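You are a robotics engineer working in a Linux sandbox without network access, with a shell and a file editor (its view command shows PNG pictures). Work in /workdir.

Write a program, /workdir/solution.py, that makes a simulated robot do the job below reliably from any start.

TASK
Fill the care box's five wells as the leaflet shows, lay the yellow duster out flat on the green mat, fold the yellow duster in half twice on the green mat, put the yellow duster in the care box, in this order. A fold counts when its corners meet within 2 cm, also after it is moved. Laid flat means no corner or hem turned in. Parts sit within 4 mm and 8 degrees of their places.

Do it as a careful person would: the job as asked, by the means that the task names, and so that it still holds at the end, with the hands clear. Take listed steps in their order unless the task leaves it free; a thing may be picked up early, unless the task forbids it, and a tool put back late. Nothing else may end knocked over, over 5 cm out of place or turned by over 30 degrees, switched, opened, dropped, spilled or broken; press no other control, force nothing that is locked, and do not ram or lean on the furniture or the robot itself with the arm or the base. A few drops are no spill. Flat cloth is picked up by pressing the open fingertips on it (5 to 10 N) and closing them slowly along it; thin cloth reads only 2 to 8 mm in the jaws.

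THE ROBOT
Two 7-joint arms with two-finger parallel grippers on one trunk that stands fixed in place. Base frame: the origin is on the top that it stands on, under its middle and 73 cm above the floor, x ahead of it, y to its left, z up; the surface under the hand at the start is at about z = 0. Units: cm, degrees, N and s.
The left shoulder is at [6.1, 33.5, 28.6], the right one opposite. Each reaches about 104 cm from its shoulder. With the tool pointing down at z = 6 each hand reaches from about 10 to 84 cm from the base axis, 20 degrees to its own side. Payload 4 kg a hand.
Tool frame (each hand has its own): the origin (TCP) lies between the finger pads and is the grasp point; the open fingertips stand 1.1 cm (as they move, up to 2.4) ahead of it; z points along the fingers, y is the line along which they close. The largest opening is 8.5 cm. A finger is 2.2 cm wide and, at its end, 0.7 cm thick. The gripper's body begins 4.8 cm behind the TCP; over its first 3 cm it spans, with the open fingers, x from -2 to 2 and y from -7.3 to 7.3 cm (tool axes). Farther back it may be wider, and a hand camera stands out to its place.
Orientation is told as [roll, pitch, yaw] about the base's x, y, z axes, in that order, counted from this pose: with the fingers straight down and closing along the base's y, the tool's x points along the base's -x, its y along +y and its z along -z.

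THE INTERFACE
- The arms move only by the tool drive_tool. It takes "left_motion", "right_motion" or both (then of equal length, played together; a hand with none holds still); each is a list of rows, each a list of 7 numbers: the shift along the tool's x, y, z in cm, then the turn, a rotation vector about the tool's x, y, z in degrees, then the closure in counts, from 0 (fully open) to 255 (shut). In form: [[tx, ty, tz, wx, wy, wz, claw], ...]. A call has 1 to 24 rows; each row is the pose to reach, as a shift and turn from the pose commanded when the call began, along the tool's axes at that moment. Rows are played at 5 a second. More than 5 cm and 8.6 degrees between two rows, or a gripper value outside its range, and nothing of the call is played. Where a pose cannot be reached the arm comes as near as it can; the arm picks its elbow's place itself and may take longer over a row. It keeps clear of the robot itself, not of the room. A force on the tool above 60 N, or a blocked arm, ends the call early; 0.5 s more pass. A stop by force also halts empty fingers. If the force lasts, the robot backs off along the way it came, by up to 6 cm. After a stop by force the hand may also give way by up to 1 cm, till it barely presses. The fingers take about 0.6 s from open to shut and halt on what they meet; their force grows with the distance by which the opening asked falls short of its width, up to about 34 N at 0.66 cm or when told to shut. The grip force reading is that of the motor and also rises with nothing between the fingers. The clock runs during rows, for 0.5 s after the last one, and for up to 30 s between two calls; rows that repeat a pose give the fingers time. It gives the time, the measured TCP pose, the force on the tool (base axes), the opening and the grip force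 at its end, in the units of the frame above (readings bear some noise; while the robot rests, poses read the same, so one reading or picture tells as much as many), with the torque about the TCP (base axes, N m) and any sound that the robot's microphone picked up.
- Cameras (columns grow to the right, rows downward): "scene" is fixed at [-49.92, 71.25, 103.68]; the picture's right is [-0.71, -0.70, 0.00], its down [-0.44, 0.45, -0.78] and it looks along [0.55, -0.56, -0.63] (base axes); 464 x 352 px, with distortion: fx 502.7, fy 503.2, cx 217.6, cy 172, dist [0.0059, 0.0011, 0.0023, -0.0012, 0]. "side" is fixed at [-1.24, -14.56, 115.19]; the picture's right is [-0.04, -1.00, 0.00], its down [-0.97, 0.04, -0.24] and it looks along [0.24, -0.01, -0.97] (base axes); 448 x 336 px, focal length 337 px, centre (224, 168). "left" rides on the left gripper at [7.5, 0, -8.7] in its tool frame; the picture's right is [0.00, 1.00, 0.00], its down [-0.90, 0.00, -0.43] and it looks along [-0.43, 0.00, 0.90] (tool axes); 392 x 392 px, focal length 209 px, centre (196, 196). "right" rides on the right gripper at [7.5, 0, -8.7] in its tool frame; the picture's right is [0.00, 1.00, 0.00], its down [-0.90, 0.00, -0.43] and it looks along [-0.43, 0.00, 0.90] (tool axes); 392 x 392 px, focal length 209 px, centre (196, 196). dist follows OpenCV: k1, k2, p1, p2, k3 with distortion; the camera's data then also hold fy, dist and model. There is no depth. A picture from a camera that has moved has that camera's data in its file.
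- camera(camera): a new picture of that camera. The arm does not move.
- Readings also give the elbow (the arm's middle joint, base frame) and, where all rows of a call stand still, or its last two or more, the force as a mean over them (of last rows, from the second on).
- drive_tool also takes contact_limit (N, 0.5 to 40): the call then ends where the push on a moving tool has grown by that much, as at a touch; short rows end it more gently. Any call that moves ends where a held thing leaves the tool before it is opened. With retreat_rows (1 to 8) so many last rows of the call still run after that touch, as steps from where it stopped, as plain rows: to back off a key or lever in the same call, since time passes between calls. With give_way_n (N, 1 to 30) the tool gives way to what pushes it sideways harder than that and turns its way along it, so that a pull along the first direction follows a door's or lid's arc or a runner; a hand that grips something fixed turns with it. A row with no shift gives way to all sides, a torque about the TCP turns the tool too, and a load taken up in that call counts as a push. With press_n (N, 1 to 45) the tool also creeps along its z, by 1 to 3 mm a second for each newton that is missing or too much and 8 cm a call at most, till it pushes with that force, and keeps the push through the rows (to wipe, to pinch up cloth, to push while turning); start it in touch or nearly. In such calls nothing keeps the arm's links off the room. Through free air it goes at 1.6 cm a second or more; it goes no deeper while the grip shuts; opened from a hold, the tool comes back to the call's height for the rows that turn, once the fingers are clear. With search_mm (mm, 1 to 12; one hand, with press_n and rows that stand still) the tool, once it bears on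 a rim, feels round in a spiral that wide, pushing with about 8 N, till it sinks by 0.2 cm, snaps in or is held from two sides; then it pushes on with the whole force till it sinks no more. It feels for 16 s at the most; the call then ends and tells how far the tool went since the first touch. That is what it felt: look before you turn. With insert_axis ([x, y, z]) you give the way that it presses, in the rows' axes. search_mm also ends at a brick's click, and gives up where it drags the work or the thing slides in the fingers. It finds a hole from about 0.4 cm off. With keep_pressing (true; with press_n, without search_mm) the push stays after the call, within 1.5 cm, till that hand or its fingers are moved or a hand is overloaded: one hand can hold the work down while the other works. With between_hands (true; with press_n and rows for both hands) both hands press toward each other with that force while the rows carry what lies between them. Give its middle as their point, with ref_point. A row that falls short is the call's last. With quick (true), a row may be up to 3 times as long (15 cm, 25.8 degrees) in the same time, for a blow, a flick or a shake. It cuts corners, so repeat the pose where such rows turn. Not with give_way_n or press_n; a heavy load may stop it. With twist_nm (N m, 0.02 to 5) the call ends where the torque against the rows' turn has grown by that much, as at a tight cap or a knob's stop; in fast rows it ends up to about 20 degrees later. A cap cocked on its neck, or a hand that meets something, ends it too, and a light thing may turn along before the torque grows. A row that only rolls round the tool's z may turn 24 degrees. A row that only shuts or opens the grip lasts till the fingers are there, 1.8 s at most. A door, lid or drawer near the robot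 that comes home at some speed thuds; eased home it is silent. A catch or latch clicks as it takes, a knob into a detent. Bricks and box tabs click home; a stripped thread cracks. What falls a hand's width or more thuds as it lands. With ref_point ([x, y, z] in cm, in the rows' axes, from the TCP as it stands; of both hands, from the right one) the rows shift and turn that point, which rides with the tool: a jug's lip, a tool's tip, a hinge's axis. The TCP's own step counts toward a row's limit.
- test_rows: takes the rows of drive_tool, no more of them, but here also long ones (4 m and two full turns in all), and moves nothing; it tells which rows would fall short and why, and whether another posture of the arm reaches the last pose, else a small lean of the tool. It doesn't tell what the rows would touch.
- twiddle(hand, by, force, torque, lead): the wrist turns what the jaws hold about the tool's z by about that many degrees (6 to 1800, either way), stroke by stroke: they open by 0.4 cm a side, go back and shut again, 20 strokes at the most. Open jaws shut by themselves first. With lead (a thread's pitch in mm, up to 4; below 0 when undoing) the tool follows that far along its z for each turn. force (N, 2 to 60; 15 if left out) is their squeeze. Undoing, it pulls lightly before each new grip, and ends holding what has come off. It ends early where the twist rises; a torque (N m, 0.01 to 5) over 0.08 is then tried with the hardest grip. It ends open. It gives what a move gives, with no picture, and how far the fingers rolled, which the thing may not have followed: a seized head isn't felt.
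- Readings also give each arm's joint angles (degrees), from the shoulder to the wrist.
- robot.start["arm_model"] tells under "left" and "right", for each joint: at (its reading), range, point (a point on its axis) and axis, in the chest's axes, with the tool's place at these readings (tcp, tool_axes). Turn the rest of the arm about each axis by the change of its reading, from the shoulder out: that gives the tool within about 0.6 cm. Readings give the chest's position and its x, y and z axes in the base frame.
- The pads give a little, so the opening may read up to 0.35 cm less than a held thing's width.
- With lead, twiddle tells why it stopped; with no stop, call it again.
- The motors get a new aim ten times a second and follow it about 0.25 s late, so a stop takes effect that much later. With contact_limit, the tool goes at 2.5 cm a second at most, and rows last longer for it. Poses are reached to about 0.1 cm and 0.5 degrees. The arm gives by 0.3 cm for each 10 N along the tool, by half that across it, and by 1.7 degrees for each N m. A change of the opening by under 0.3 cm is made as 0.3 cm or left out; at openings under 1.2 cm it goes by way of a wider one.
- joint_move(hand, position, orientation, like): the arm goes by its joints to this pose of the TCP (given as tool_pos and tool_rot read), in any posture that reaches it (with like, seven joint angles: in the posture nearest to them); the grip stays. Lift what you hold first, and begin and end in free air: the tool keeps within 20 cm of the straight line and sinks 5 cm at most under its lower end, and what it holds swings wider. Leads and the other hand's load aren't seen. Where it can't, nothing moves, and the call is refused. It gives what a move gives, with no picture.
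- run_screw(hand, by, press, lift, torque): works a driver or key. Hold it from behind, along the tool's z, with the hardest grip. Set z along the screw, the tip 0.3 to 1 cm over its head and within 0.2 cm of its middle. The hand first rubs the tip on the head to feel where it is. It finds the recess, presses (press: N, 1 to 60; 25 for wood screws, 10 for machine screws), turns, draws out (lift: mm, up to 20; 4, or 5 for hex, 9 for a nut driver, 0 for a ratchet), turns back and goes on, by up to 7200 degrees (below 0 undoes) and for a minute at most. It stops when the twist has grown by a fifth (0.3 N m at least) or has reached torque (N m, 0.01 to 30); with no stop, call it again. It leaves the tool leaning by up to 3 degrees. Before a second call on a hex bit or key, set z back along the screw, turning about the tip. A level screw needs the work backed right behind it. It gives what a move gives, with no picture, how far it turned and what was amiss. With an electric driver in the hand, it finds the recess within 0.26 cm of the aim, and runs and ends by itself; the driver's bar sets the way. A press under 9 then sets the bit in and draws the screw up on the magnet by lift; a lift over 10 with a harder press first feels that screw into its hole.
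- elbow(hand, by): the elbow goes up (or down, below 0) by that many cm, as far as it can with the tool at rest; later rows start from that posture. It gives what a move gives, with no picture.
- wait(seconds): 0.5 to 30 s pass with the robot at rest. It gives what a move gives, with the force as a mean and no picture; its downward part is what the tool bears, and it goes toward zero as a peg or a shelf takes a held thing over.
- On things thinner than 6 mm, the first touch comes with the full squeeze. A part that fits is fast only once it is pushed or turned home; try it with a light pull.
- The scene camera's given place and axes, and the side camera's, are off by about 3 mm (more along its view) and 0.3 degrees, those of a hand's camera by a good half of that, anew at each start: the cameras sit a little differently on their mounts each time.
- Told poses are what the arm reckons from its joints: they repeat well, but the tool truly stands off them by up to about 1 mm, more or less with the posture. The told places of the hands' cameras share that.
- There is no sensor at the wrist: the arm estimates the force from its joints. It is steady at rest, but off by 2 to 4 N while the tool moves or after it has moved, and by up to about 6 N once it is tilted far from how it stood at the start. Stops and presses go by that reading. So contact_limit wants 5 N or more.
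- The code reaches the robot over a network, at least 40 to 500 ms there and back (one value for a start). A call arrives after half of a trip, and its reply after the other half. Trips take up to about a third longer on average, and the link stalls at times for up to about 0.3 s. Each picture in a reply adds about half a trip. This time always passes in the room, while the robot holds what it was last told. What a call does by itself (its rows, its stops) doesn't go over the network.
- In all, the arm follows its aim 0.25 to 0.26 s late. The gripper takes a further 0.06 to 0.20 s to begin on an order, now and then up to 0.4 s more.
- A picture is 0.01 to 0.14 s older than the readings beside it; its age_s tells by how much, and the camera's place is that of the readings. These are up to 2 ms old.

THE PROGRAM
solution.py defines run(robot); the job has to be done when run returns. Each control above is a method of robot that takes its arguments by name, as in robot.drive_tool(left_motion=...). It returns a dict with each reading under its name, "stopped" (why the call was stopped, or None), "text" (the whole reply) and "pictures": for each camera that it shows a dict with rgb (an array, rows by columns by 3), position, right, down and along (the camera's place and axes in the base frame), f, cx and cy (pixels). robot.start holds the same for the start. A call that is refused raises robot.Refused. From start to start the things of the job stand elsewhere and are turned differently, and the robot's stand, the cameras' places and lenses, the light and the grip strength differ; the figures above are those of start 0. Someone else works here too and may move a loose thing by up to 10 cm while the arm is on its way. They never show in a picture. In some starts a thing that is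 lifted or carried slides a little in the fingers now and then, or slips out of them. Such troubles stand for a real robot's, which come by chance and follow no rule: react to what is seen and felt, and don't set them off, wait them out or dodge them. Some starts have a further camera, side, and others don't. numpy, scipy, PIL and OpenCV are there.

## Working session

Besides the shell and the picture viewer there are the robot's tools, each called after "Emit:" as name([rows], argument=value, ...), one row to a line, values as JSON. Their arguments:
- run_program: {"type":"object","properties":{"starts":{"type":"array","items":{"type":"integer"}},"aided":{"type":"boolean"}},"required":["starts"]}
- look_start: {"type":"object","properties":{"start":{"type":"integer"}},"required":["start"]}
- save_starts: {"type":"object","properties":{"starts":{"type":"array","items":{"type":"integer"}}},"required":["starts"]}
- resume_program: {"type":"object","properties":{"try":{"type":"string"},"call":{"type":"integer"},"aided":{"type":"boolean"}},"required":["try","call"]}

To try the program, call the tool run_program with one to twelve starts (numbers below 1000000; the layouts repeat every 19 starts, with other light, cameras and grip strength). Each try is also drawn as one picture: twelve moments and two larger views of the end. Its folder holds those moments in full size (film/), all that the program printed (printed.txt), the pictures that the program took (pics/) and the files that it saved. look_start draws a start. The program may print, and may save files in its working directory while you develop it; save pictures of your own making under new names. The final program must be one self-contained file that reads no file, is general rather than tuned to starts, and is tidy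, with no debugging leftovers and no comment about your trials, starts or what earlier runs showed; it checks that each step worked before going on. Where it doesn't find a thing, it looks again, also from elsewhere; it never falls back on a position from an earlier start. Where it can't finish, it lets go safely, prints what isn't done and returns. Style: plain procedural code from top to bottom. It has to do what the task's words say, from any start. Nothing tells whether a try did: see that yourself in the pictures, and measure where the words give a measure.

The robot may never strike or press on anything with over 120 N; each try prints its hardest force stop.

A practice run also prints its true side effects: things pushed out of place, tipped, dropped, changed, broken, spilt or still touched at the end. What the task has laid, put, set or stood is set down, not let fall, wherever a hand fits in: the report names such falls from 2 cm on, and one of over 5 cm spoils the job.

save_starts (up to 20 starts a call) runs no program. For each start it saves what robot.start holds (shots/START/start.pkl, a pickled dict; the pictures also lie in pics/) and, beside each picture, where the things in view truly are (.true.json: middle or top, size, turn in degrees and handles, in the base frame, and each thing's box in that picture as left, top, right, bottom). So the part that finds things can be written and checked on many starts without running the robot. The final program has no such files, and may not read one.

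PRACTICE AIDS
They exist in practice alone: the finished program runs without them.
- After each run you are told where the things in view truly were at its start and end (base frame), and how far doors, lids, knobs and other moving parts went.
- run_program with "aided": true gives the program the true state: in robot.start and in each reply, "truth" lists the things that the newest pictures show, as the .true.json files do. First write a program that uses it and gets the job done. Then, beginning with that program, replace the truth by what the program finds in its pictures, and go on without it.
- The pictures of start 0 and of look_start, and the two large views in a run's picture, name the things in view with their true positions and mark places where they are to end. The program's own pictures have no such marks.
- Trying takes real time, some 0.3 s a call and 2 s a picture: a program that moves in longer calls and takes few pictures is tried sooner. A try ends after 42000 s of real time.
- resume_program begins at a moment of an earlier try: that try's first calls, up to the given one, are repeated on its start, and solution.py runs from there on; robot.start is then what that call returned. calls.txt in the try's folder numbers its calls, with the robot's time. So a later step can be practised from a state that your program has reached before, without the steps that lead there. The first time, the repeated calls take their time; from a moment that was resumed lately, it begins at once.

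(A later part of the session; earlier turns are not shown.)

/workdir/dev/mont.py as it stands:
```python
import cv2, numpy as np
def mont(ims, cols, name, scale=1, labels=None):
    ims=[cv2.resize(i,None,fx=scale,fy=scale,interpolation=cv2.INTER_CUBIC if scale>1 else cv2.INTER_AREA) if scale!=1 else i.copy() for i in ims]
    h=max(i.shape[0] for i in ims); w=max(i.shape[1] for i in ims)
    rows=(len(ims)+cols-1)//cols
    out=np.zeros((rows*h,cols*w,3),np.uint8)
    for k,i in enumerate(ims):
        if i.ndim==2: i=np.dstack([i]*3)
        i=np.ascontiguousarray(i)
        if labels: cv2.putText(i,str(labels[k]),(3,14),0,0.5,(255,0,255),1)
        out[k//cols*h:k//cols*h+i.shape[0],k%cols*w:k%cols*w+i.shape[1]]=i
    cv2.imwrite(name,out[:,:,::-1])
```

```bash
cd /workdir; cat s/motion.py; cat s/vision.py
```

```text
"""Fills the care box's wells, spreads the duster, folds it twice and puts it in the box."""
import cv2
import numpy as np
from scipy import ndimage, spatial
from scipy.spatial.transform import Rotation as Rot

UP = np.array([0.0, 0.0, 1.0])
HANDS = ('left', 'right')
SHOULDER = {'left': np.array([6.0, 33.0, 28.6]), 'right': np.array([6.0, -33.0, 28.6])}
UPPER_ARM, FOREARM, WRIST = 42.1, 31.4, 30.95
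TIP = 2.35                                  # fingertips ahead of the TCP, jaws half shut or less
EYE = np.array([7.5, 0.0, -8.7])            # hand camera in the tool frame
ZERO_POSE = np.diag([-1.0, 1.0, -1.0])
SHUT = 255

S = {}                                      # robot, newest readings, commanded poses, things found


class Failed(Exception):
    """A step could not be done."""


# ---------------------------------------------------------------- geometry

def unit(v):
    return np.asarray(v, float) / np.linalg.norm(v)


def wrap(angle):
    return (angle + 180) % 360 - 180


def heading(v):
    return float(np.degrees(np.arctan2(v[1], v[0])))


def way(angle):
    return np.array([np.cos(np.radians(angle)), np.sin(np.radians(angle)), 0.0])


def at(p, z):
    return np.array([p[0], p[1], z], float)


def dist(a, b):
    return float(np.hypot(a[0] - b[0], a[1] - b[1]))


def turn(axis, angle):
    return Rot.from_rotvec(unit(axis) * angle, degrees=True).as_matrix()


def downward(yaw, tilt=0):
    """Tool axes with the camera on the side yaw, the fingers tilted toward that side about their closing line."""
    c, s = np.cos(np.radians(tilt)), np.sin(np.radians(tilt))
    return np.stack([c * way(yaw) + s * UP, way(yaw - 90), s * way(yaw) - c * UP], axis=1)


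def lean_and_yaw(R):
    axis = np.cross(-UP, R[:, 2])
    size = np.linalg.norm(axis)
    lean = axis / size * np.arctan2(size, -R[2, 2]) if size > 1e-9 else axis
    return lean, heading(Rot.from_rotvec(-lean).apply(R[:, 0]))


def ring(centre, radius, z, count=16):
    a = np.linspace(0, 2 * np.pi, count, endpoint=False)
    return np.stack([centre[0] + radius * np.cos(a), centre[1] + radius * np.sin(a), np.full(count, float(z))], axis=1)


def frame(centre, yaw, length, width, z, step=1.0):
    """Points along the sides of a level rectangle, counterclockwise."""
    corners = [at(centre, z) + u * length / 2 * way(yaw) + v * width / 2 * way(yaw + 90)
               for u, v in ((1, 1), (-1, 1), (-1, -1), (1, -1), (1, 1))]
    return np.vstack([np.linspace(a, b, int(np.ceil(dist(a, b) / step)), endpoint=False)
                      for a, b in zip(corners, corners[1:])])


# ---------------------------------------------------------------- the arms

def posture(hand, p, R):
    """Elbow-up joint angles for a pose, and the distance from shoulder to wrist."""
    w = p - WRIST * R[:, 2] - SHOULDER[hand]
    span = np.linalg.norm(w)
    a, b, d = UPPER_ARM, FOREARM, np.clip(span, 12, UPPER_ARM + FOREARM - 0.01)
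    q1 = np.arctan2(w[1], w[0])
    q2 = np.arccos(w[2] / span) - np.arccos((a * a + d * d - b * b) / (2 * a * d))
    q4 = np.pi - np.arccos((a * a + b * b - d * d) / (2 * a * b))
    M = (turn(UP, np.degrees(q1)) @ turn([0, 1, 0], np.degrees(q2 + q4))).T @ R * [-1, -1, 1]
    q5, q6, q7 = np.arctan2(M[1, 2], M[0, 2]), np.arccos(np.clip(M[2, 2], -1, 1)), np.arctan2(M[2, 1], -M[2, 0])
    s = 1 if hand == 'left' else -1
    return np.degrees([-s * q1, q2, 0, q4, s * q5, q6, s * q7]), span


def slack(hand, p, R):
    """How far inside its comfortable range the arm is at a pose, in cm; below 0 when outside."""
    q, span = posture(hand, p, R)
    return min(span - 27.5, 70.5 - span, (105 - q[5]) / 3, (166 - abs(q[6])) / 8, (150 - abs(q[4])) / 8)


def reading(hand, name):
    return S['last'][hand + '_' + name]


def measured(hand):
    R = Rot.from_euler('xyz', reading(hand, 'tool_rot'), degrees=True).as_matrix() @ ZERO_POSE
    return np.array(reading(hand, 'tool_pos'), float), R


def claw(gap):
    return float(np.interp(gap, [0, 4.17, 5.24, 8.52], [229, 126.5, 100, 0]))


def begin(robot):
    S.update(robot=robot, last=robot.start, parts={}, seated=set(), done=0)
    if 'clock' not in robot.start: S['last'] = robot.wait(seconds=0.5)  #D
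    S['aim'] = {hand: measured(hand) for hand in HANDS}
    S['claw'] = {hand: claw(reading(hand, 'finger_gap')) for hand in HANDS}


def rows_for(hand, path):
    """Rows for poses, counted from the commanded one; a turn past half a circle goes on the same way round."""
    (p0, R0), rows, spin = S['aim'][hand], [], np.zeros(3)
    for p, R, closure in path:
        short = Rot.from_matrix(R0.T @ R).as_rotvec(degrees=True)
        spin = min(short, short - 360 * short / max(np.linalg.norm(short), 1e-9), key=lambda v: np.linalg.norm(v - spin))
        rows.append([float(value) for value in (*R0.T @ (p - p0), *spin, closure)])
    return rows


def play(paths, **options):
    """Plays rows, given for each hand as (position, axes, closure). Returns whether all were reached.

    Rows count from the commanded pose. The note of that is set right whenever a hand has come to rest.
    """
    count = max(len(path) for path in paths.values())
    for k in range(0, count, 24):
        part = {hand: (path + path[-1:] * (count - len(path)))[k:k + 24] for hand, path in paths.items()}
        reply = S['last'] = S['robot'].drive_tool(**{h + '_motion': rows_for(h, part[h]) for h in part}, **options)
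        S['calls'] += 1  #D
        short = bool(reply['stopped']) or 'short' in reply['text']
        if short: log('SHORT', *[measured(h)[0] for h in part], ' '.join(l[:130] for l in said(reply) if 'allow a turn' not in l))  #D
        for hand, path in part.items():
            p, R, S['claw'][hand] = path[-1]
            here, axes = measured(hand)
            resting = len(path) > 1 and np.allclose(path[-2][0], p) and np.allclose(path[-2][1], R)
            if not short and 'press_n' not in options and np.linalg.norm(here - p) > 0.6: log('LAG', hand, p, here - p)  #D
            if 'press_n' in options and not reply['stopped']:
                p, R = here + 0.03 * options['press_n'] * axes[:, 2], axes
            elif short or resting:
                p, R = here, axes
            S['aim'][hand] = (p, R)
        if short:
            return False
    return True


def move(ways, step=4.5, hold=0, **options):
    """Moves the hands together through waypoints (position, axes[, closure])."""
    count = max(len(w) for w in ways.values())
    points = {hand: [(*S['aim'][hand], S['claw'][hand])] for hand in ways}
    for hand, w in ways.items():
        for goal in w + w[-1:] * (count - len(w)):
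            points[hand].append((goal[0], goal[1], goal[2] if len(goal) > 2 else points[hand][-1][2]))
    spins = {h: [Rot.from_matrix(a[1].T @ b[1]).as_rotvec() for a, b in zip(P, P[1:])] for h, P in points.items()}
    costs = [max(max(np.linalg.norm(P[i + 1][0] - P[i][0]) / step, np.degrees(np.linalg.norm(spins[h][i])) / 8, 1e-3)
                 for h, P in points.items()) for i in range(count)]
    ends = np.concatenate([[0], np.cumsum(costs)])
    paths = {hand: [] for hand in ways}
    for t in np.linspace(0, ends[-1], int(np.ceil(ends[-1])) + 1)[1:]:
        i = min(np.searchsorted(ends, t) - 1, count - 1)
        f = (t - ends[i]) / costs[i]
        for hand, P in points.items():
            R = P[i][1] @ Rot.from_rotvec(spins[hand][i] * f).as_matrix()
            paths[hand].append((P[i][0] + f * (P[i + 1][0] - P[i][0]), R, P[i + 1][2]))
    return play({hand: path + path[-1:] * hold for hand, path in paths.items()}, **options)


def stay(hands, closures, rises=None, **options):
    """Works the jaws on the spot, or straight above it."""
    rises = [0] * len(closures) if rises is None else rises
    return play({h: [(S['aim'][h][0] + z * UP, S['aim'][h][1], c) for c, z in zip(closures, rises)] for h in hands},
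                **options)


def settle(hand, pose, step=2.5):
    """Brings a hand to rest at a pose, as exactly as its readings tell."""
    for _ in range(3):
        move({hand: [pose]}, step=step, hold=2)
        if np.linalg.norm(S['aim'][hand][0] - pose[0]) < 0.06:
            break


def reachable(ways):
    """Whether the hands can go together through their poses."""
    S['calls'] += 1  #D
    try:
        text = S['robot'].test_rows(**{hand + '_motion': rows_for(hand, [(*pose[:2], 0) for pose in poses])
                                       for hand, poses in ways.items()})['text']
    except S['robot'].Refused as e:
        log('TEST REFUSED', e)  #D
        return False
    if 'short' in text: log('TEST', text[:200])  #D
    return 'short' not in text


def route(hand, start, goal, bow=0, count=8):
    """Waypoints on which the wrist swings round the shoulder and the last joint keeps off its stop, bowed sideways."""
    ends = []
    for p, R in (start, goal):
        w = p - WRIST * R[:, 2] - SHOULDER[hand]
        lean, yaw = lean_and_yaw(R)
        ends.append([np.hypot(w[0], w[1]), heading(w), p[2], wrap(yaw - heading(w)), *turn(UP, -heading(w)) @ lean])
    poses = []
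    for k, (radius, bearing, z, yaw, *lean) in enumerate(np.linspace(*ends, count + 1)[1:], 1):
        R = turn(UP, bearing) @ Rot.from_rotvec(lean).as_matrix() @ downward(yaw)
        aside = bow * np.sin(np.pi * k / count) * way(heading(goal[0] - start[0]) + 90)
        poses.append((at(SHOULDER[hand] + radius * way(bearing) + WRIST * R[:, 2] + aside, z), R))
    return poses


def raised(pose, z):
    return at(pose[0], max(pose[0][2], z)), pose[1]


def repose(hand, pose):
    """Goes to a pose by the joints, ending elbow-up. Returns whether the arm did."""
    p, R = pose
    angles = Rot.from_matrix(R @ ZERO_POSE).as_euler('xyz', degrees=True)
    try:
        S['last'] = S['robot'].joint_move(hand=hand, position=p.tolist(), orientation=angles.tolist(),
                                          like=posture(hand, p, R)[0].tolist())
    except S['robot'].Refused as e:
        log('REFUSED', hand, p, e)  #D
        return False
    S['calls'] += 1  #D
    S['last'] = S['robot'].wait(seconds=0.5)
    S['calls'] += 1  #D
    S['aim'][hand] = measured(hand)
    return np.linalg.norm(S['aim'][hand][0] - p) < 1.5


def askew(hand):
    """How far the joints have wandered from the elbow-up posture, in degrees."""
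    return np.abs(posture(hand, *measured(hand))[0] - reading(hand, 'joint angles')).max()


def straighten(hand):
    """Brings an arm whose hand is in free air back to the elbow-up posture, if it has wandered far from it."""
    if askew(hand) > 60:
        show(hand, 'ASKEW')  #D
        side = SHOULDER[hand] * [0, 1, 0] / 33
        places = [np.array([x, 0, z]) + y * side for x, y, z in ((42, 42, 34), (26, 68, 34), (50, 24, 36))]
        any(repose(hand, pose) for pose in [S['aim'][hand]] + [(p, downward(heading(p - SHOULDER[hand]))) for p in places])


def ways_to(hand, goal, height=16, count=8):
    """Lists of waypoints to a pose, clear of the leaflet and no lower than height on the way."""
    start = raised(S['aim'][hand], height)
    for bow in (0, 12, -12, 24, -24):
        path = route(hand, start, raised(goal, height), bow, count)
        if all(clearance(*pose, 8.5, leaflet()) > 0.5 for pose in path):
            yield [start] + path + [goal]


def free_way(hand, goal, height=16):
    """The first way to a pose that the arm can follow, or None."""
    return next((path for path in ways_to(hand, goal, height) if reachable({hand: path})), None)


def travel(hand, goal, height=16):
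    """Takes an empty hand to a pose, opening it on the way. Returns whether it got there."""
    path = free_way(hand, goal, height)
    if path and move({hand: path[:1] + [(*pose, 0) for pose in path[1:]]}):
        return True
    move({hand: [raised(S['aim'][hand], 26)]})
    stay([hand], [0])
    return repose(hand, raised(goal, 26)) and move({hand: [goal]})


def park(hand):
    """Takes a hand out of the other one's way."""
    p, yaw = ([36, 52, 30], 25) if hand == 'left' else ([24, -70, 32], -60)
    pose = np.array(p, float), downward(yaw)
    if np.linalg.norm(S['aim'][hand][0] - p) > 3:
        travel(hand, pose)
    straighten(hand)


def other(hand):
    return HANDS[hand == 'left']


def eye_pose(hand, eye, yaw, tilt=0):
    """The pose that puts a hand's camera at eye, or as near below it as the arm reaches."""
    for drop in range(0, 30, 2):
        for more in (0, 6, 12, 18, 24):
            R = downward(yaw, tilt + more)
            z = eye[2] - drop
            p = at(eye, z) - way(yaw) * z * np.tan(np.radians(more)) - R @ EYE
            if slack(hand, p, R) >= 0:
                return p, R
    return None


def picture(hand, tag=None):
    reply = S['robot'].camera(camera=hand)
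    keep(reply, hand, tag)  #D
    return study(reply['pictures'][hand], measured(hand), reading(hand, 'finger_gap'))


# ---------------------------------------------------------------- seeing

MAST = (((-3.8, -3.8, 4), (3.8, 3.8, 8)), ((-11, -2.7, 8), (6.5, 2.7, 11)),
        *(((-0.3 * z - 4, -2.2, 10 + z), (-0.3 * z + 2.5, 2.2, 15 + z)) for z in range(0, 30, 5)))


def project(pic, points):
    d = np.asarray(points, float) - pic['position']
    depth = np.maximum(d @ pic['along'], 0.5)
    return np.stack([pic['cx'] + pic['f'] * (d @ pic['right']) / depth,
                     pic['cy'] + pic['f'] * (d @ pic['down']) / depth], axis=-1)


def sample(image, uv):
    """Values of an image at a table of picture positions; 0 outside."""
    uv = (uv - 0.5).astype(np.float32)
    return cv2.remap(image, uv[..., 0], uv[..., 1], cv2.INTER_LINEAR)


def blur(image, sigma):
    return cv2.GaussianBlur(image, (0, 0), sigma)


def between(x, low, high, soft):
    return np.clip(np.minimum(x - low, high - x) / soft + 0.5, 0, 1)


def cover(pic, points):
    """The part of a picture that a convex thing with these points covers."""
    mask, ahead = np.zeros(pic['rgb'].shape[:2], np.uint8), points[(points - pic['position']) @ pic['along'] > 0]
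    if len(ahead):
        cv2.fillConvexPoly(mask, cv2.convexHull(project(pic, ahead).astype(np.int32)), 1)
    return mask > 0


def corners_of(low, high):
    return np.array([[x, y, z] for x in (low[0], high[0]) for y in (low[1], high[1]) for z in (low[2], high[2])])


def study(pic, pose, gap):
    """Adds to a hand camera's picture how much each pixel looks like each material, and where the robot hides the view."""
    rgb = pic['rgb'].astype(np.float32)
    pic['tone'] = tone = np.log(blur(rgb, 0.7) + 8)
    red, blue, light = tone[..., 0] - tone[..., 1], tone[..., 2] - tone[..., 1], tone[..., 1]
    shade = np.clip(70 * np.log(rgb[..., 1] + 8) - 140, 0, 255).astype(np.uint8)
    speckle = blur(cv2.medianBlur(cv2.absdiff(shade, cv2.medianBlur(shade, 7)), 5).astype(np.float32), 1)
    tan = between(blur(red + blue, 1), -0.3, 0.075, 0.06) * between(blur(red - blue, 1), 0.12, 0.8, 0.1)
    gold = between(red, -0.08, 0.47, 0.08) * between(blue, -3, -0.38, 0.12)
    glare = between(red, -0.05, 0.07, 0.04) * between(light, 5.15, 9, 0.2) * np.interp(blue, [-0.25, -0.1, 0.04, 0.08], [1, 0.55, 0.55, 0])
    pic['maps'] = dict(
        sage=between(red, -0.3, -0.06, 0.06) * between(blue, -0.2, 0.09, 0.06),
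        blue=between(blue, 0.095, 0.6, 0.08) * between(red, -0.4, 0.04, 0.06),
        gold=np.maximum(gold, glare).astype(np.float32),
        amber=between(red, 0.33, 1.5, 0.1) * between(blue, -3, -0.24, 0.12),
        white=between(red + blue, -0.16, 0.05, 0.06) * between(red - blue, -0.08, 0.28, 0.08) * between(light, 4.5, 9, 0.4),
        black=between(red, -0.1, 0.1, 0.06) * between(blue, -0.08, 0.16, 0.06) * between(light, 0, 4.9, 0.5),
        cork=tan * between(speckle, 2.6, 99, 1.6) * between(blur(light, 1.5), 4.1, 9, 0.3),
        wood=tan * between(light, 4.7, 9, 0.3),
        green=between(red, -1, -0.25, 0.1) * between(blue, -0.4, 0.05, 0.06))
    tip = np.interp(gap, [4, 8.5], [TIP, 1.1])
    hidden = np.zeros(light.shape, bool)
    for s in (1, -1):
        for low, high in (((-1.2, s * gap / 2, tip - 3.8), (1.2, s * (gap / 2 + 0.9), tip + 0.1)),
                          ((-2, s * (gap / 2 + 0.2), -6), (1.7, s * 7.5, tip - 3.6)), ((-3, 0, -7), (2.2, s * 7.5, -4.8))):
            hidden |= cover(pic, corners_of(low, high) @ pose[1].T + pose[0])
    for low, high in MAST:
        hidden |= cover(pic, corners_of(low, high))
    pic['open'] = (~hidden).astype(np.float32)
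    return pic


def climb(score, start, steps, rounds=5):
    """Pattern search for the best of score, which rates a whole table of guesses at once."""
    best, steps = np.array(start, float), np.array(steps, float)
    free = np.flatnonzero(steps)
    moves = np.zeros((3 ** len(free), len(best)))
    moves[:, free] = np.array(list(np.ndindex(*[3] * len(free)))) - 1
    moves = moves[np.argsort(np.abs(moves).sum(axis=1), kind='stable')]
    moves = moves[np.abs(moves).sum(axis=1) <= 2]
    for _ in range(rounds):
        for _ in range(8):
            values = score(best + moves * steps)
            k = int(np.argmax(values))
            best = best + moves[k] * steps
            if k == 0:
                break
        steps = steps / 2
    return best, float(values[k])
```

```bash
cd /workdir; for s in 38 39 40 41 44 45; do echo == $s; awk '/RESULT flat/{f=1} f' runs/044_start$s/log.txt | cut -c1-260 | head -50; done
```

```text
== 38
[305.1|3759|141] RESULT flat
[305.1|3759|141] VAR 0.5
[305.1|3759|141] GRIPS [40.29 23.32  0.35] [39.7  -3.78  0.35] cost 8 spin 1 (89, 0) (89, 0)
[315.8|3871|146] pinched [0.25, 0.25] [0.25, 0.25] gap 4.6 F 10
[315.8|3871|146] ridge duster [[25.7, -5.2, 0.4], [28.0, 24.9, 2.5], [54.1, 25.1, 0.3], [53.6, -6.4, 0.3]] 3.9 0.88
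[318.4|3915|147] hang duster [[23.2, -9.8, 2.7], [20.7, 19.8, 4.1], [25.1, 21.4, 3.7], [23.4, -10.1, 3.1]] 18.6 0.11
[321.1|3967|148] laid duster [[36.5, -9.9, 0.6], [37.5, 20.4, 2.5], [38.2, 21.6, 0.3], [37.1, -10.0, 0.5]] 2.7 0.49
[330.4|4008|154] fold1 duster [[36.5, -9.9, 0.7], [37.5, 20.2, 2.6], [38.0, 21.5, 0.3], [37.1, -10.0, 0.6]] 2.6 0.51
[330.4|4008|154] area 491 sides, cuts [31.8 15.7 31.4 15.4] [0.1 1.  0.3 0.1]
[330.4|4008|154] RESULT fold1 [0.6, 2.7, 30.2, 30.3, 31.4, 31.5]
[330.4|4008|154] GRIPS [50.19  6.21  0.73] [37.27  6.02  5.38] cost 0 spin -1 (1, -12) (-179, -20)
[345.5|4142|160] pinched [0.29] [0.29] gap 4.4 F 6
[347.0|4169|162] arch duster [[40.5, -7.5, 0.8], [44.2, 19.6, 2.6], [44.6, 20.7, 0.4], [40.8, -7.8, 0.7]] 7.0 0.42
[347.0|4169|162] ARCH [40.98  5.12  0.  ] 26.500000000000377
[366.1|4561|166] GAPS [0.29, 0.36]
[366.1|4564|167] ridge duster [[38.5, -4.6, 0.7], [43.3, 18.8, 2.5], [44.6, 21.1, 0.3], [39.1, -5.3, 0.8]] 5.1 0.41
[368.8|4617|168] hang duster [[34.9, 23.8, 6.2], [39.0, 29.6, 5.4], [43.0, 25.4, 0.3], [35.5, 25.0, 4.9]] 18.5 0.11
[372.8|4685|169] laid duster [[33.4, 6.4, 0.7], [38.6, 10.9, 2.5], [42.8, 15.2, 0.3], [35.8, 9.8, 0.3]] 4.6 0.29
[372.8|4685|169] GAPS [0.29, 0.29]
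[385.4|4740|177] fold2 duster [[33.4, 6.4, 0.8], [38.5, 10.8, 2.5], [42.6, 15.3, 0.3], [35.7, 9.7, 0.3]] 3.7 0.31
[385.4|4740|177] area 306 sides, cuts [16.5 18.1 20.1 19.8] [1.4 3.5 4.4 0.5]
[385.4|4740|177] ASKEW right [37.94, 4.58, 20.21] F [-2.1, 0.8, 0.0] gap 8.47 gf 0.1 q [  95   71  110   94  110 -100 -175]
[396.9|4769|179] RESULT fold2 [3.7, 4.1, 6.5, 6.9, 8.9, 12.8]
[396.9|4769|179] DONE
== 39
[254.3|2845|114] RESULT flat
[254.3|2845|114] VAR 0.25
[254.3|2845|114] GRIPS [37.19 23.    0.35] [37.24 -4.47  0.35] cost 7 spin -0 (90, 0) (90, 0)
[270.3|3079|119] pinched [0.32, 0.4] [0.24, 0.24] gap 4.6 F 10
[270.3|3079|119] ridge duster [[23.6, 25.0, 0.3], [24.0, -6.6, 0.3], [51.3, -6.5, 0.3], [50.3, 24.9, 2.0]] 4.0 0.87
[272.7|3131|120] hang duster [[23.3, 26.5, 3.1], [24.4, -5.0, 3.9], [24.9, -5.1, 2.8], [24.9, 26.2, 3.9]] 18.6 0.09
[275.5|3190|121] laid duster [[36.6, 26.4, 0.3], [36.4, -5.3, 0.3], [36.7, -5.4, 0.3], [36.9, 26.3, 0.3]] 2.6 0.5
[285.2|3243|127] fold1 duster [[36.6, 26.4, 0.3], [36.5, -5.3, 0.3], [36.7, -5.4, 0.3], [36.9, 26.3, 0.3]] 1.8 0.52
[285.2|3243|127] area 505 sides, cuts [31.6 15.9 32.1 15.9] [0.1 0.7 0.8 0.1]
[285.2|3243|127] RESULT fold1 [0.2, 0.3, 31.6, 31.7, 31.7, 31.8]
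[285.2|3243|127] GRIPS [50.19 10.59  0.73] [36.91 10.68  5.38] cost 0 spin 0 (0, -12) (180, -20)
[301.2|3407|133] pinched [0.4] [0.4] gap 4.4 F 6
[302.8|3429|135] arch duster [[39.0, 22.9, 0.4], [39.2, -1.9, 0.3], [39.3, -2.1, 0.3], [39.2, 23.0, 0.3]] 6.9 0.41
[302.8|3429|135] ARCH [38.51 10.92  0.  ] 25.900000000000368
[308.3|3518|139] GAPS [0.4, 0.44]
[308.3|3521|140] ridge duster [[38.5, 22.3, 0.4], [38.0, -0.2, 0.4], [38.1, -0.6, 0.3], [38.9, 22.6, 0.3]] 5.0 0.4
[311.2|3589|141] hang duster [[35.0, 32.2, 5.0], [36.3, 30.1, 3.6], [35.6, 30.3, 3.2], [36.3, 30.8, 3.9]] 18.8 0.08
[314.0|3663|142] laid duster [[34.8, 15.1, 0.3], [35.8, 15.3, 0.3], [35.9, 16.2, 0.3], [35.5, 16.1, 0.3]] 5.0 0.24
[314.0|3663|142] GAPS [0.4, 0.44]
[329.0|3749|150] fold2 duster [[34.9, 15.2, 0.3], [35.8, 15.4, 0.3], [36.0, 16.2, 0.3], [35.6, 16.1, 0.3]] 2.3 0.28
[329.0|3749|150] area 271 sides, cuts [16.5 16.7 16.8 16.1] [0.9 1.  0.6 0.3]
[329.0|3749|150] RESULT fold2 [0.4, 0.7, 0.8, 0.9, 1.1, 1.5]
[329.0|3749|150] GRIPS [44.31  1.19  0.85] cost 0 spin 0 (7, 0)
[337.5|3880|156] pinched [0.44] [0.4] gap 3.1 F 8
[337.5|3880|156] taken duster [[34.9, 15.1, 0.3], [35.8, 15.3, 0.4], [35.9, 16.2, 0.4], [35.6, 16.0, 0.4]] 4.4 0.25
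[341.2|3955|158] carried duster [[36.4, -15.1, 1.2], [37.1, -15.4, 0.9], [37.1, -14.9, 1.0], [36.8, -15.0, 1.1]] 4.5 0.25
[346.2|3983|162] stow duster [[36.4, -15.1, 1.2], [37.1, -15.4, 0.9], [37.1, -14.9, 1.0], [36.8, -15.0, 1.1]] 2.4 0.27
[346.2|3983|162] area 266 sides, cuts [16.3 16.8 16.6 15.9] [0.7 0.7 0.5 0.1]
[346.2|3983|162] RESULT stow [0.3, 0.4, 0.5, 0.5, 0.8, 0.8]
[346.2|3983|162] DONE
== 40
[272.9|3491|105] RESULT flat
[272.9|3491|105] VAR 0.5
[272.9|3492|105] GRIPS [41.8  37.28  0.35] [42.18  9.8   0.35] cost 5 spin -1 (91, 0) (91, 0)
[286.3|3615|110] pinched [0.24, 0.24] [0.24, 0.24] gap 4.6 F 10
[286.3|3615|110] ridge duster [[28.0, 39.1, 0.6], [28.2, 7.7, 0.3], [55.9, 8.1, 0.3], [55.5, 39.8, 0.3]] 4.0 0.87
[289.5|3681|111] hang duster [[23.3, 36.5, 2.9], [24.4, 5.1, 2.8], [24.6, 5.1, 3.0], [24.0, 36.7, 3.0]] 18.6 0.09
[292.7|3746|112] laid duster [[36.7, 36.4, 0.9], [36.5, 4.9, 0.4], [37.1, 5.0, 0.3], [37.2, 36.7, 0.3]] 2.6 0.47
[303.5|3799|118] fold1 duster [[36.7, 36.3, 0.9], [36.5, 4.9, 0.4], [37.1, 5.0, 0.3], [37.2, 36.7, 0.3]] 1.6 0.5
[303.5|3799|118] area 508 sides, cuts [32.1 15.9 31.7 15.8] [0.2 0.2 0.3 0.1]
[303.5|3799|118] RESULT fold1 [0.6, 0.9, 31.3, 31.4, 31.7, 31.8]
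[303.5|3799|118] GRIPS [50.94 21.22  0.73] [37.67 21.09  5.38] cost 0 spin -1 (1, -12) (-179, -20)
[325.0|4047|124] pinched [0.55] [0.53] gap 4.4 F 6
[326.9|4085|126] arch duster [[39.6, 33.6, 1.2], [39.8, 8.0, 0.5], [40.1, 8.0, 0.4], [39.8, 34.1, 0.8]] 6.7 0.42
[326.9|4085|126] ARCH [39.76 21.26  0.  ] 26.500000000000377
[334.5|4194|130] GAPS [0.53, 1.12]
[334.5|4203|131] ridge duster [[39.3, 33.4, 1.0], [39.5, 8.3, 0.5], [39.8, 8.3, 0.3], [39.5, 33.9, 0.6]] 4.9 0.42
[338.1|4258|132] hang duster [[34.9, 40.4, 5.0], [36.6, 38.8, 2.6], [41.9, 36.6, 0.3], [42.1, 37.6, 0.3]] 18.6 0.09
[341.9|4329|133] laid duster [[35.6, 25.3, 0.9], [37.2, 27.0, 0.8], [44.9, 31.3, 0.3], [44.9, 31.5, 0.5]] 4.8 0.29
[341.9|4329|133] GAPS [0.53, 1.12]
[350.8|4402|139] TEST right hand would fall short: row 9, 10 (row 9: joint 7 at its end (1 is at the shoulder); short by 1.2 cm and 24.0 degrees; another posture of the arm reaches the last pose)
[350.8|4405|140] TEST right hand would fall short: row 9, 10 (row 9: joint 7 at its end (1 is at the shoulder); short by 4.7 cm and 24.0 degrees; another posture of the arm reaches the last pose)
[350.8|4407|141] TEST right hand would fall short: row 9, 10 (row 9: joint 7 at its end (1 is at the shoulder); short by 4.6 cm and 23.0 degrees; another posture of the arm reaches the last pose)
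[350.8|4409|142] TEST right hand would fall short: row 7, 8, 9, 10 (row 7: the arm would meet the robot's body; short by 0.8 cm and 3.0 degrees; another posture of the arm reaches the last pose)
[350.8|4411|143] TEST right hand would fall short: row 9, 10 (row 9: joint 7 at its end (1 is at the shoulder); short by 9.3 cm and 24.0 degrees; another posture of the arm reaches the last pose)
[367.7|4453|149] fold2 duster [[35.6, 25.4, 0.9], [37.2, 27.1, 0.8], [44.9, 31.3, 0.3], [44.9, 31.5, 0.5]] 3.5 0.32
[367.7|4453|149] area 304 sides, cuts [21.3 21.6 16.  14.7] [4.6 1.6 0.1 0.5]
[367.7|4453|149] RESULT fold2 [0.3, 2.3, 8.8, 8.9, 11.0, 11.1]
[367.7|4453|149] DONE
== 41
[197.6|2457|85] RESULT flat
[197.6|2457|85] VAR 0
[197.6|2457|85] GRIPS [38.64 36.45  0.35] [38.87  9.14  0.35] cost 5 spin -0 (90, 0) (90, 0)
[213.1|2654|90] pinched [0.32, 0.35] [0.28, 0.24] gap 4.6 F 10
[213.1|2654|90] ridge duster [[25.2, 6.5, 0.3], [24.8, 37.6, 0.3], [52.7, 38.4, 0.3], [52.7, 6.7, 0.5]] 3.8 0.87
[215.7|2703|91] hang duster [[23.2, 4.4, 2.9], [23.5, 35.7, 2.9], [23.7, 36.0, 2.6], [23.6, 4.7, 3.0]] 18.7 0.09
[219.2|2791|92] laid duster [[36.6, 4.3, 0.4], [36.3, 35.7, 0.3], [36.5, 36.0, 0.3], [36.9, 4.4, 0.3]] 2.8 0.48
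[229.5|2856|98] fold1 duster [[36.6, 4.3, 0.4], [36.3, 35.7, 0.4], [36.5, 36.0, 0.3], [36.9, 4.4, 0.3]] 1.2 0.5
[229.5|2856|98] area 498 sides, cuts [32.  15.6 31.6 15.7] [0.4 0.3 0.2 0.1]
[229.5|2856|98] RESULT fold1 [0.3, 0.4, 31.3, 31.4, 31.6, 31.7]
[229.5|2856|98] GRIPS [50.33 20.66  0.73] [37.31 20.31  5.38] cost 0 spin -2 (2, -12) (-178, -20)
[248.2|3116|104] pinched [0.56] [0.56] gap 4.4 F 6
[249.8|3156|106] arch duster [[39.7, 7.2, 0.4], [40.1, 33.9, 0.5], [40.1, 34.3, 0.3], [39.9, 7.2, 0.3]] 6.6 0.42
[249.8|3156|106] ARCH [39.21 20.61  0.  ] 27.300000000000388
[264.5|3465|110] GAPS [0.56, 0.59]
[264.5|3470|111] ridge duster [[39.1, 8.1, 0.4], [39.6, 33.1, 0.5], [39.6, 33.4, 0.3], [39.2, 8.2, 0.3]] 4.8 0.42
[267.6|3546|112] hang duster [[36.1, 40.5, 3.2], [35.0, 42.1, 5.2], [35.4, 42.6, 3.7], [36.3, 41.1, 3.1]] 18.6 0.07
[271.2|3633|113] laid duster [[36.1, 25.8, 0.4], [35.3, 25.5, 0.6], [35.4, 26.5, 0.6], [36.9, 26.9, 0.5]] 4.4 0.24
[271.2|3633|113] GAPS [0.56, 0.53]
[278.9|3701|119] TEST right hand would fall short: row 9, 10 (row 9: joint 7 at its end (1 is at the shoulder); short by 1.3 cm and 24.0 degrees; another posture of the arm reaches the last pose)
[278.9|3702|120] TEST right hand would fall short: row 9, 10 (row 9: joint 7 at its end (1 is at the shoulder); short by 4.7 cm and 24.0 degrees; another posture of the arm reaches the last pose)
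[278.9|3704|121] TEST right hand would fall short: row 9, 10 (row 9: joint 7 at its end (1 is at the shoulder); short by 4.7 cm and 23.0 degrees; another posture of the arm reaches the last pose)
[278.9|3705|122] TEST right hand would fall short: row 7, 8, 9, 10 (row 7: the arm would meet the robot's body; short by 0.8 cm and 3.0 degrees; another posture of the arm reaches the last pose)
[278.9|3706|123] TEST right hand would fall short: row 9, 10 (row 9: joint 7 at its end (1 is at the shoulder); short by 9.5 cm and 24.0 degrees; another posture of the arm reaches the last pose)
[293.4|3747|129] fold2 duster [[36.1, 25.8, 0.4], [35.3, 25.6, 0.6], [35.4, 26.5, 0.5], [36.9, 26.9, 0.5]] 1.9 0.27
[293.4|3747|129] area 261 sides, cuts [16.1 16.5 16.7 15.6] [1.  0.3 0.7 0.1]
[293.4|3747|129] RESULT fold2 [0.8, 0.9, 1.0, 1.4, 1.6, 2.1]
[293.4|3747|129] GRIPS [44.46 11.62  0.85] cost 0 spin 0 (7, 0)
[301.6|3862|135] pinched [0.49] [0.45] gap 3.1 F 8
[301.6|3862|135] taken duster [[35.9, 25.6, 0.4], [35.1, 25.4, 0.7], [35.2, 26.3, 0.6], [36.6, 26.8, 0.5]] 4.2 0.25
[305.4|3947|137] carried duster [[36.1, -6.5, 0.9], [35.9, -6.0, 1.4], [35.7, -5.6, 1.1], [36.8, -5.5, 1.0]] 4.0 0.24
[309.9|3982|141] stow duster [[36.2, -6.6, 0.9], [35.9, -6.1, 1.4], [35.7, -5.6, 1.1], [36.8, -5.5, 1.0]] 2.5 0.26
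[309.9|3982|141] area 261 sides, cuts [16.2 16.4 16.2 15.8] [0.4 0.5 0.4 0.1]
[309.9|3982|141] RESULT stow [0.6, 0.8, 1.1, 1.1, 1.2, 1.3]
[309.9|3982|141] DONE
== 44
[275.3|3178|114] RESULT flat
[275.3|3178|114] VAR 0.5
[275.3|3178|114] GRIPS [40.44 27.08  0.35] [38.39 -0.33  0.35] cost 7 spin 4 (86, 0) (86, 0)
[288.3|3338|119] pinched [0.25, 0.25] [0.25, 0.25] gap 4.6 F 10
[288.3|3338|119] ridge duster [[52.2, -3.1, 0.7], [24.5, -1.0, 0.3], [27.4, 30.2, 0.3], [54.3, 28.3, 0.3]] 4.0 0.88
[291.1|3397|120] hang duster [[23.4, -4.8, 2.6], [23.3, -5.1, 2.8], [23.0, 26.2, 3.5], [22.9, 25.8, 3.0]] 18.5 0.09
[294.1|3459|121] laid duster [[36.7, -5.3, 0.3], [36.1, -5.3, 0.3], [36.8, 26.3, 0.7], [36.5, 26.1, 0.7]] 2.6 0.49
[305.0|3509|127] fold1 duster [[36.7, -5.3, 0.3], [36.2, -5.3, 0.3], [36.8, 26.3, 0.8], [36.5, 26.1, 0.7]] 1.7 0.51
[305.0|3509|127] area 503 sides, cuts [31.8 15.7 32.  16. ] [0.1 0.7 0.9 0.1]
[305.0|3509|127] RESULT fold1 [0.4, 0.5, 31.4, 31.4, 31.6, 31.6]
[305.0|3509|127] GRIPS [50.   10.73  0.73] [36.78 10.86  5.38] cost 0 spin 1 (-1, -12) (179, -20)
[325.5|3793|133] pinched [0.53] [0.53] gap 4.4 F 6
[327.4|3840|135] arch duster [[39.0, -2.0, 0.4], [38.8, -1.8, 0.5], [38.9, 23.3, 1.0], [38.6, 23.1, 1.0]] 6.9 0.41
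[327.4|3840|135] ARCH [38.49 11.04  0.  ] 26.00000000000037
[333.6|3973|139] GAPS [0.53, 0.45]
[333.6|3980|140] ridge duster [[38.2, -0.8, 0.4], [38.1, -0.5, 0.5], [39.3, 23.7, 1.0], [39.0, 23.6, 1.0]] 4.9 0.42
[336.9|4048|141] hang duster [[35.1, 30.0, 3.8], [35.1, 30.1, 4.2], [35.5, 31.6, 4.4], [36.2, 32.4, 3.8]] 19.0 0.07
[341.1|4146|142] laid duster [[35.6, 16.0, 0.3], [35.3, 15.0, 0.3], [35.6, 16.1, 0.9], [36.3, 16.6, 1.3]] 4.7 0.23
[341.1|4146|142] GAPS [0.53, 0.45]
[357.9|4234|150] fold2 duster [[35.6, 16.0, 0.3], [35.3, 15.0, 0.3], [35.6, 16.1, 0.9], [36.3, 16.6, 1.3]] 2.1 0.26
[357.9|4234|150] area 257 sides, cuts [16.3 15.8 16.1 16.1] [0.2 0.7 0.1 0.5]
[357.9|4234|150] RESULT fold2 [0.6, 0.9, 1.0, 1.3, 1.4, 2.1]
[357.9|4234|150] GRIPS [44.18  1.55  0.85] cost 0 spin 0 (2, 0)
[368.5|4353|156] pinched [0.48] [0.39] gap 3.1 F 8
[368.5|4353|156] taken duster [[35.7, 16.3, 0.3], [35.4, 15.4, 0.3], [35.7, 16.3, 0.9], [36.5, 16.8, 1.3]] 4.6 0.24
[372.8|4440|158] carried duster [[36.9, -15.4, 1.0], [36.8, -15.8, 0.9], [37.0, -15.3, 1.8], [37.2, -15.1, 1.8]] 4.4 0.24
[377.1|4470|162] stow duster [[36.9, -15.4, 1.0], [36.8, -15.8, 0.9], [37.0, -15.4, 1.8], [37.2, -15.1, 1.9]] 2.3 0.26
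[377.1|4470|162] area 257 sides, cuts [16.1 15.9 16.2 15.9] [0.1 0.6 0.3 0.3]
[377.1|4470|162] RESULT stow [0.4, 0.4, 0.8, 1.0, 1.0, 1.3]
[377.1|4470|162] DONE
== 45
[225.4|2854|100] RESULT flat
[225.4|2854|100] VAR 0.25
[225.4|2854|100] GRIPS [40.88 24.66  0.35] [41.99 -2.06  0.35] cost 7 spin -2 (92, 0) (92, 0)
[229.9|2870|102] LAG right [41.99 -2.06  8.7 ] [-0.27 -0.41 -0.4 ]
[241.8|3131|105] pinched [0.25, 0.39] [0.2, 0.25] gap 4.6 F 10
[241.8|3131|105] ridge duster [[27.0, 26.3, 0.3], [28.4, -4.9, 0.3], [55.5, -3.0, 0.3], [54.1, 28.5, 0.3]] 3.9 0.88
[244.6|3182|106] hang duster [[22.8, 26.0, 2.8], [24.1, -4.5, 3.4], [24.3, -4.9, 3.1], [23.2, 26.6, 3.1]] 18.5 0.1
[248.2|3253|107] laid duster [[36.2, 26.2, 0.4], [36.4, -5.0, 0.3], [37.3, -5.0, 0.5], [36.8, 26.7, 0.4]] 2.6 0.49
[257.6|3298|113] fold1 duster [[36.2, 26.1, 0.5], [36.4, -5.0, 0.3], [37.3, -4.9, 0.6], [36.8, 26.7, 0.4]] 1.8 0.5
[257.6|3298|113] area 498 sides, cuts [31.1 16.  32.3 15.6] [0.2 0.9 0.9 0.3]
[257.6|3298|113] RESULT fold1 [0.9, 1.0, 31.0, 31.1, 31.6, 31.7]
[257.6|3298|113] GRIPS [50.04 10.72  0.73] [36.87 10.62  5.38] cost 0 spin -0 (0, -12) (-180, -20)
[276.8|3520|119] pinched [0.48] [0.45] gap 4.4 F 6
[278.4|3544|121] arch duster [[39.1, 23.6, 0.5], [39.2, -2.5, 0.3], [39.8, -2.4, 0.3], [39.5, 24.3, 0.4]] 6.8 0.42
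[278.4|3544|121] ARCH [39.17 10.69  0.  ] 27.300000000000388
[283.8|3646|125] GAPS [0.45, 0.39]
[283.8|3650|126] ridge duster [[38.4, 22.8, 0.4], [38.6, -1.4, 0.3], [39.1, -1.7, 0.3], [38.9, 23.5, 0.3]] 4.8 0.41
[286.6|3717|127] hang duster [[34.6, 32.0, 4.8], [35.6, 28.3, 4.5], [35.9, 28.3, 2.9], [35.5, 29.9, 2.8]] 18.7 0.08
[289.7|3797|128] laid duster [[34.4, 15.1, 1.1], [36.7, 13.6, 0.5], [36.0, 16.5, 0.3], [35.4, 16.7, 1.0]] 4.7 0.24
[289.7|3797|128] GAPS [0.45, 0.39]
[304.0|3878|136] fold2 duster [[34.5, 15.2, 1.1], [36.7, 13.6, 0.5], [36.0, 16.5, 0.3], [35.4, 16.7, 1.0]] 3.1 0.27
[304.0|3878|136] area 267 sides, cuts [16.4 16.3 17.2 15.8] [1.  1.2 0.2 0.5]
[304.0|3878|136] RESULT fold2 [0.9, 1.8, 2.1, 2.8, 3.0, 3.4]
[304.0|3878|136] GRIPS [43.44  1.25  0.85] cost 0 spin 0 (5, 0)
[312.0|3975|142] pinched [0.59] [0.2] gap 3.1 F 8
[312.0|3975|142] taken duster [[32.7, 12.0, 0.3], [36.0, 13.6, 0.5], [35.2, 16.4, 0.3], [34.6, 16.4, 1.2]] 6.1 0.25
[315.7|4048|144] carried duster [[34.1, -19.6, 3.1], [37.1, -17.9, 1.1], [36.3, -15.0, 1.2], [35.9, -15.1, 2.3]] 5.7 0.26
[319.9|4092|148] stow duster [[34.0, -19.5, 3.1], [37.1, -17.9, 1.1], [36.3, -15.0, 1.1], [35.9, -15.1, 2.2]] 3.1 0.28
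[319.9|4092|148] area 277 sides, cuts [16.  18.  17.9 15.6] [0.7 2.3 0.5 0.2]
[319.9|4092|148] RESULT stow [1.2, 3.0, 3.2, 4.0, 4.9, 5.4]
[319.9|4092|148] DONE
```

```bash
cd /workdir; cat dev/t16.py; python3 dev/t16.py 044_start38+044_start40+044_start45+044_start39 fold1,arch,down_r,ridge_r,laid_r,fold2 6 0.8
```

```text
import sys,glob,pickle,cv2; sys.path.insert(0,'dev')
from mont import mont
fs=[f for d in sys.argv[1].split('+') for f in sorted(glob.glob('runs/'+d+'*/p[0-9]*.pkl')) if any(t in f.split('/')[-1] for t in sys.argv[2].split(','))]
mont([pickle.load(open(f,'rb'))['pic']['rgb'].copy() for f in fs],int(sys.argv[3]),'v/a.png',float(sys.argv[4]),labels=[f[5:8]+' '+f.split('/')[-1][:-4] for f in fs])
```

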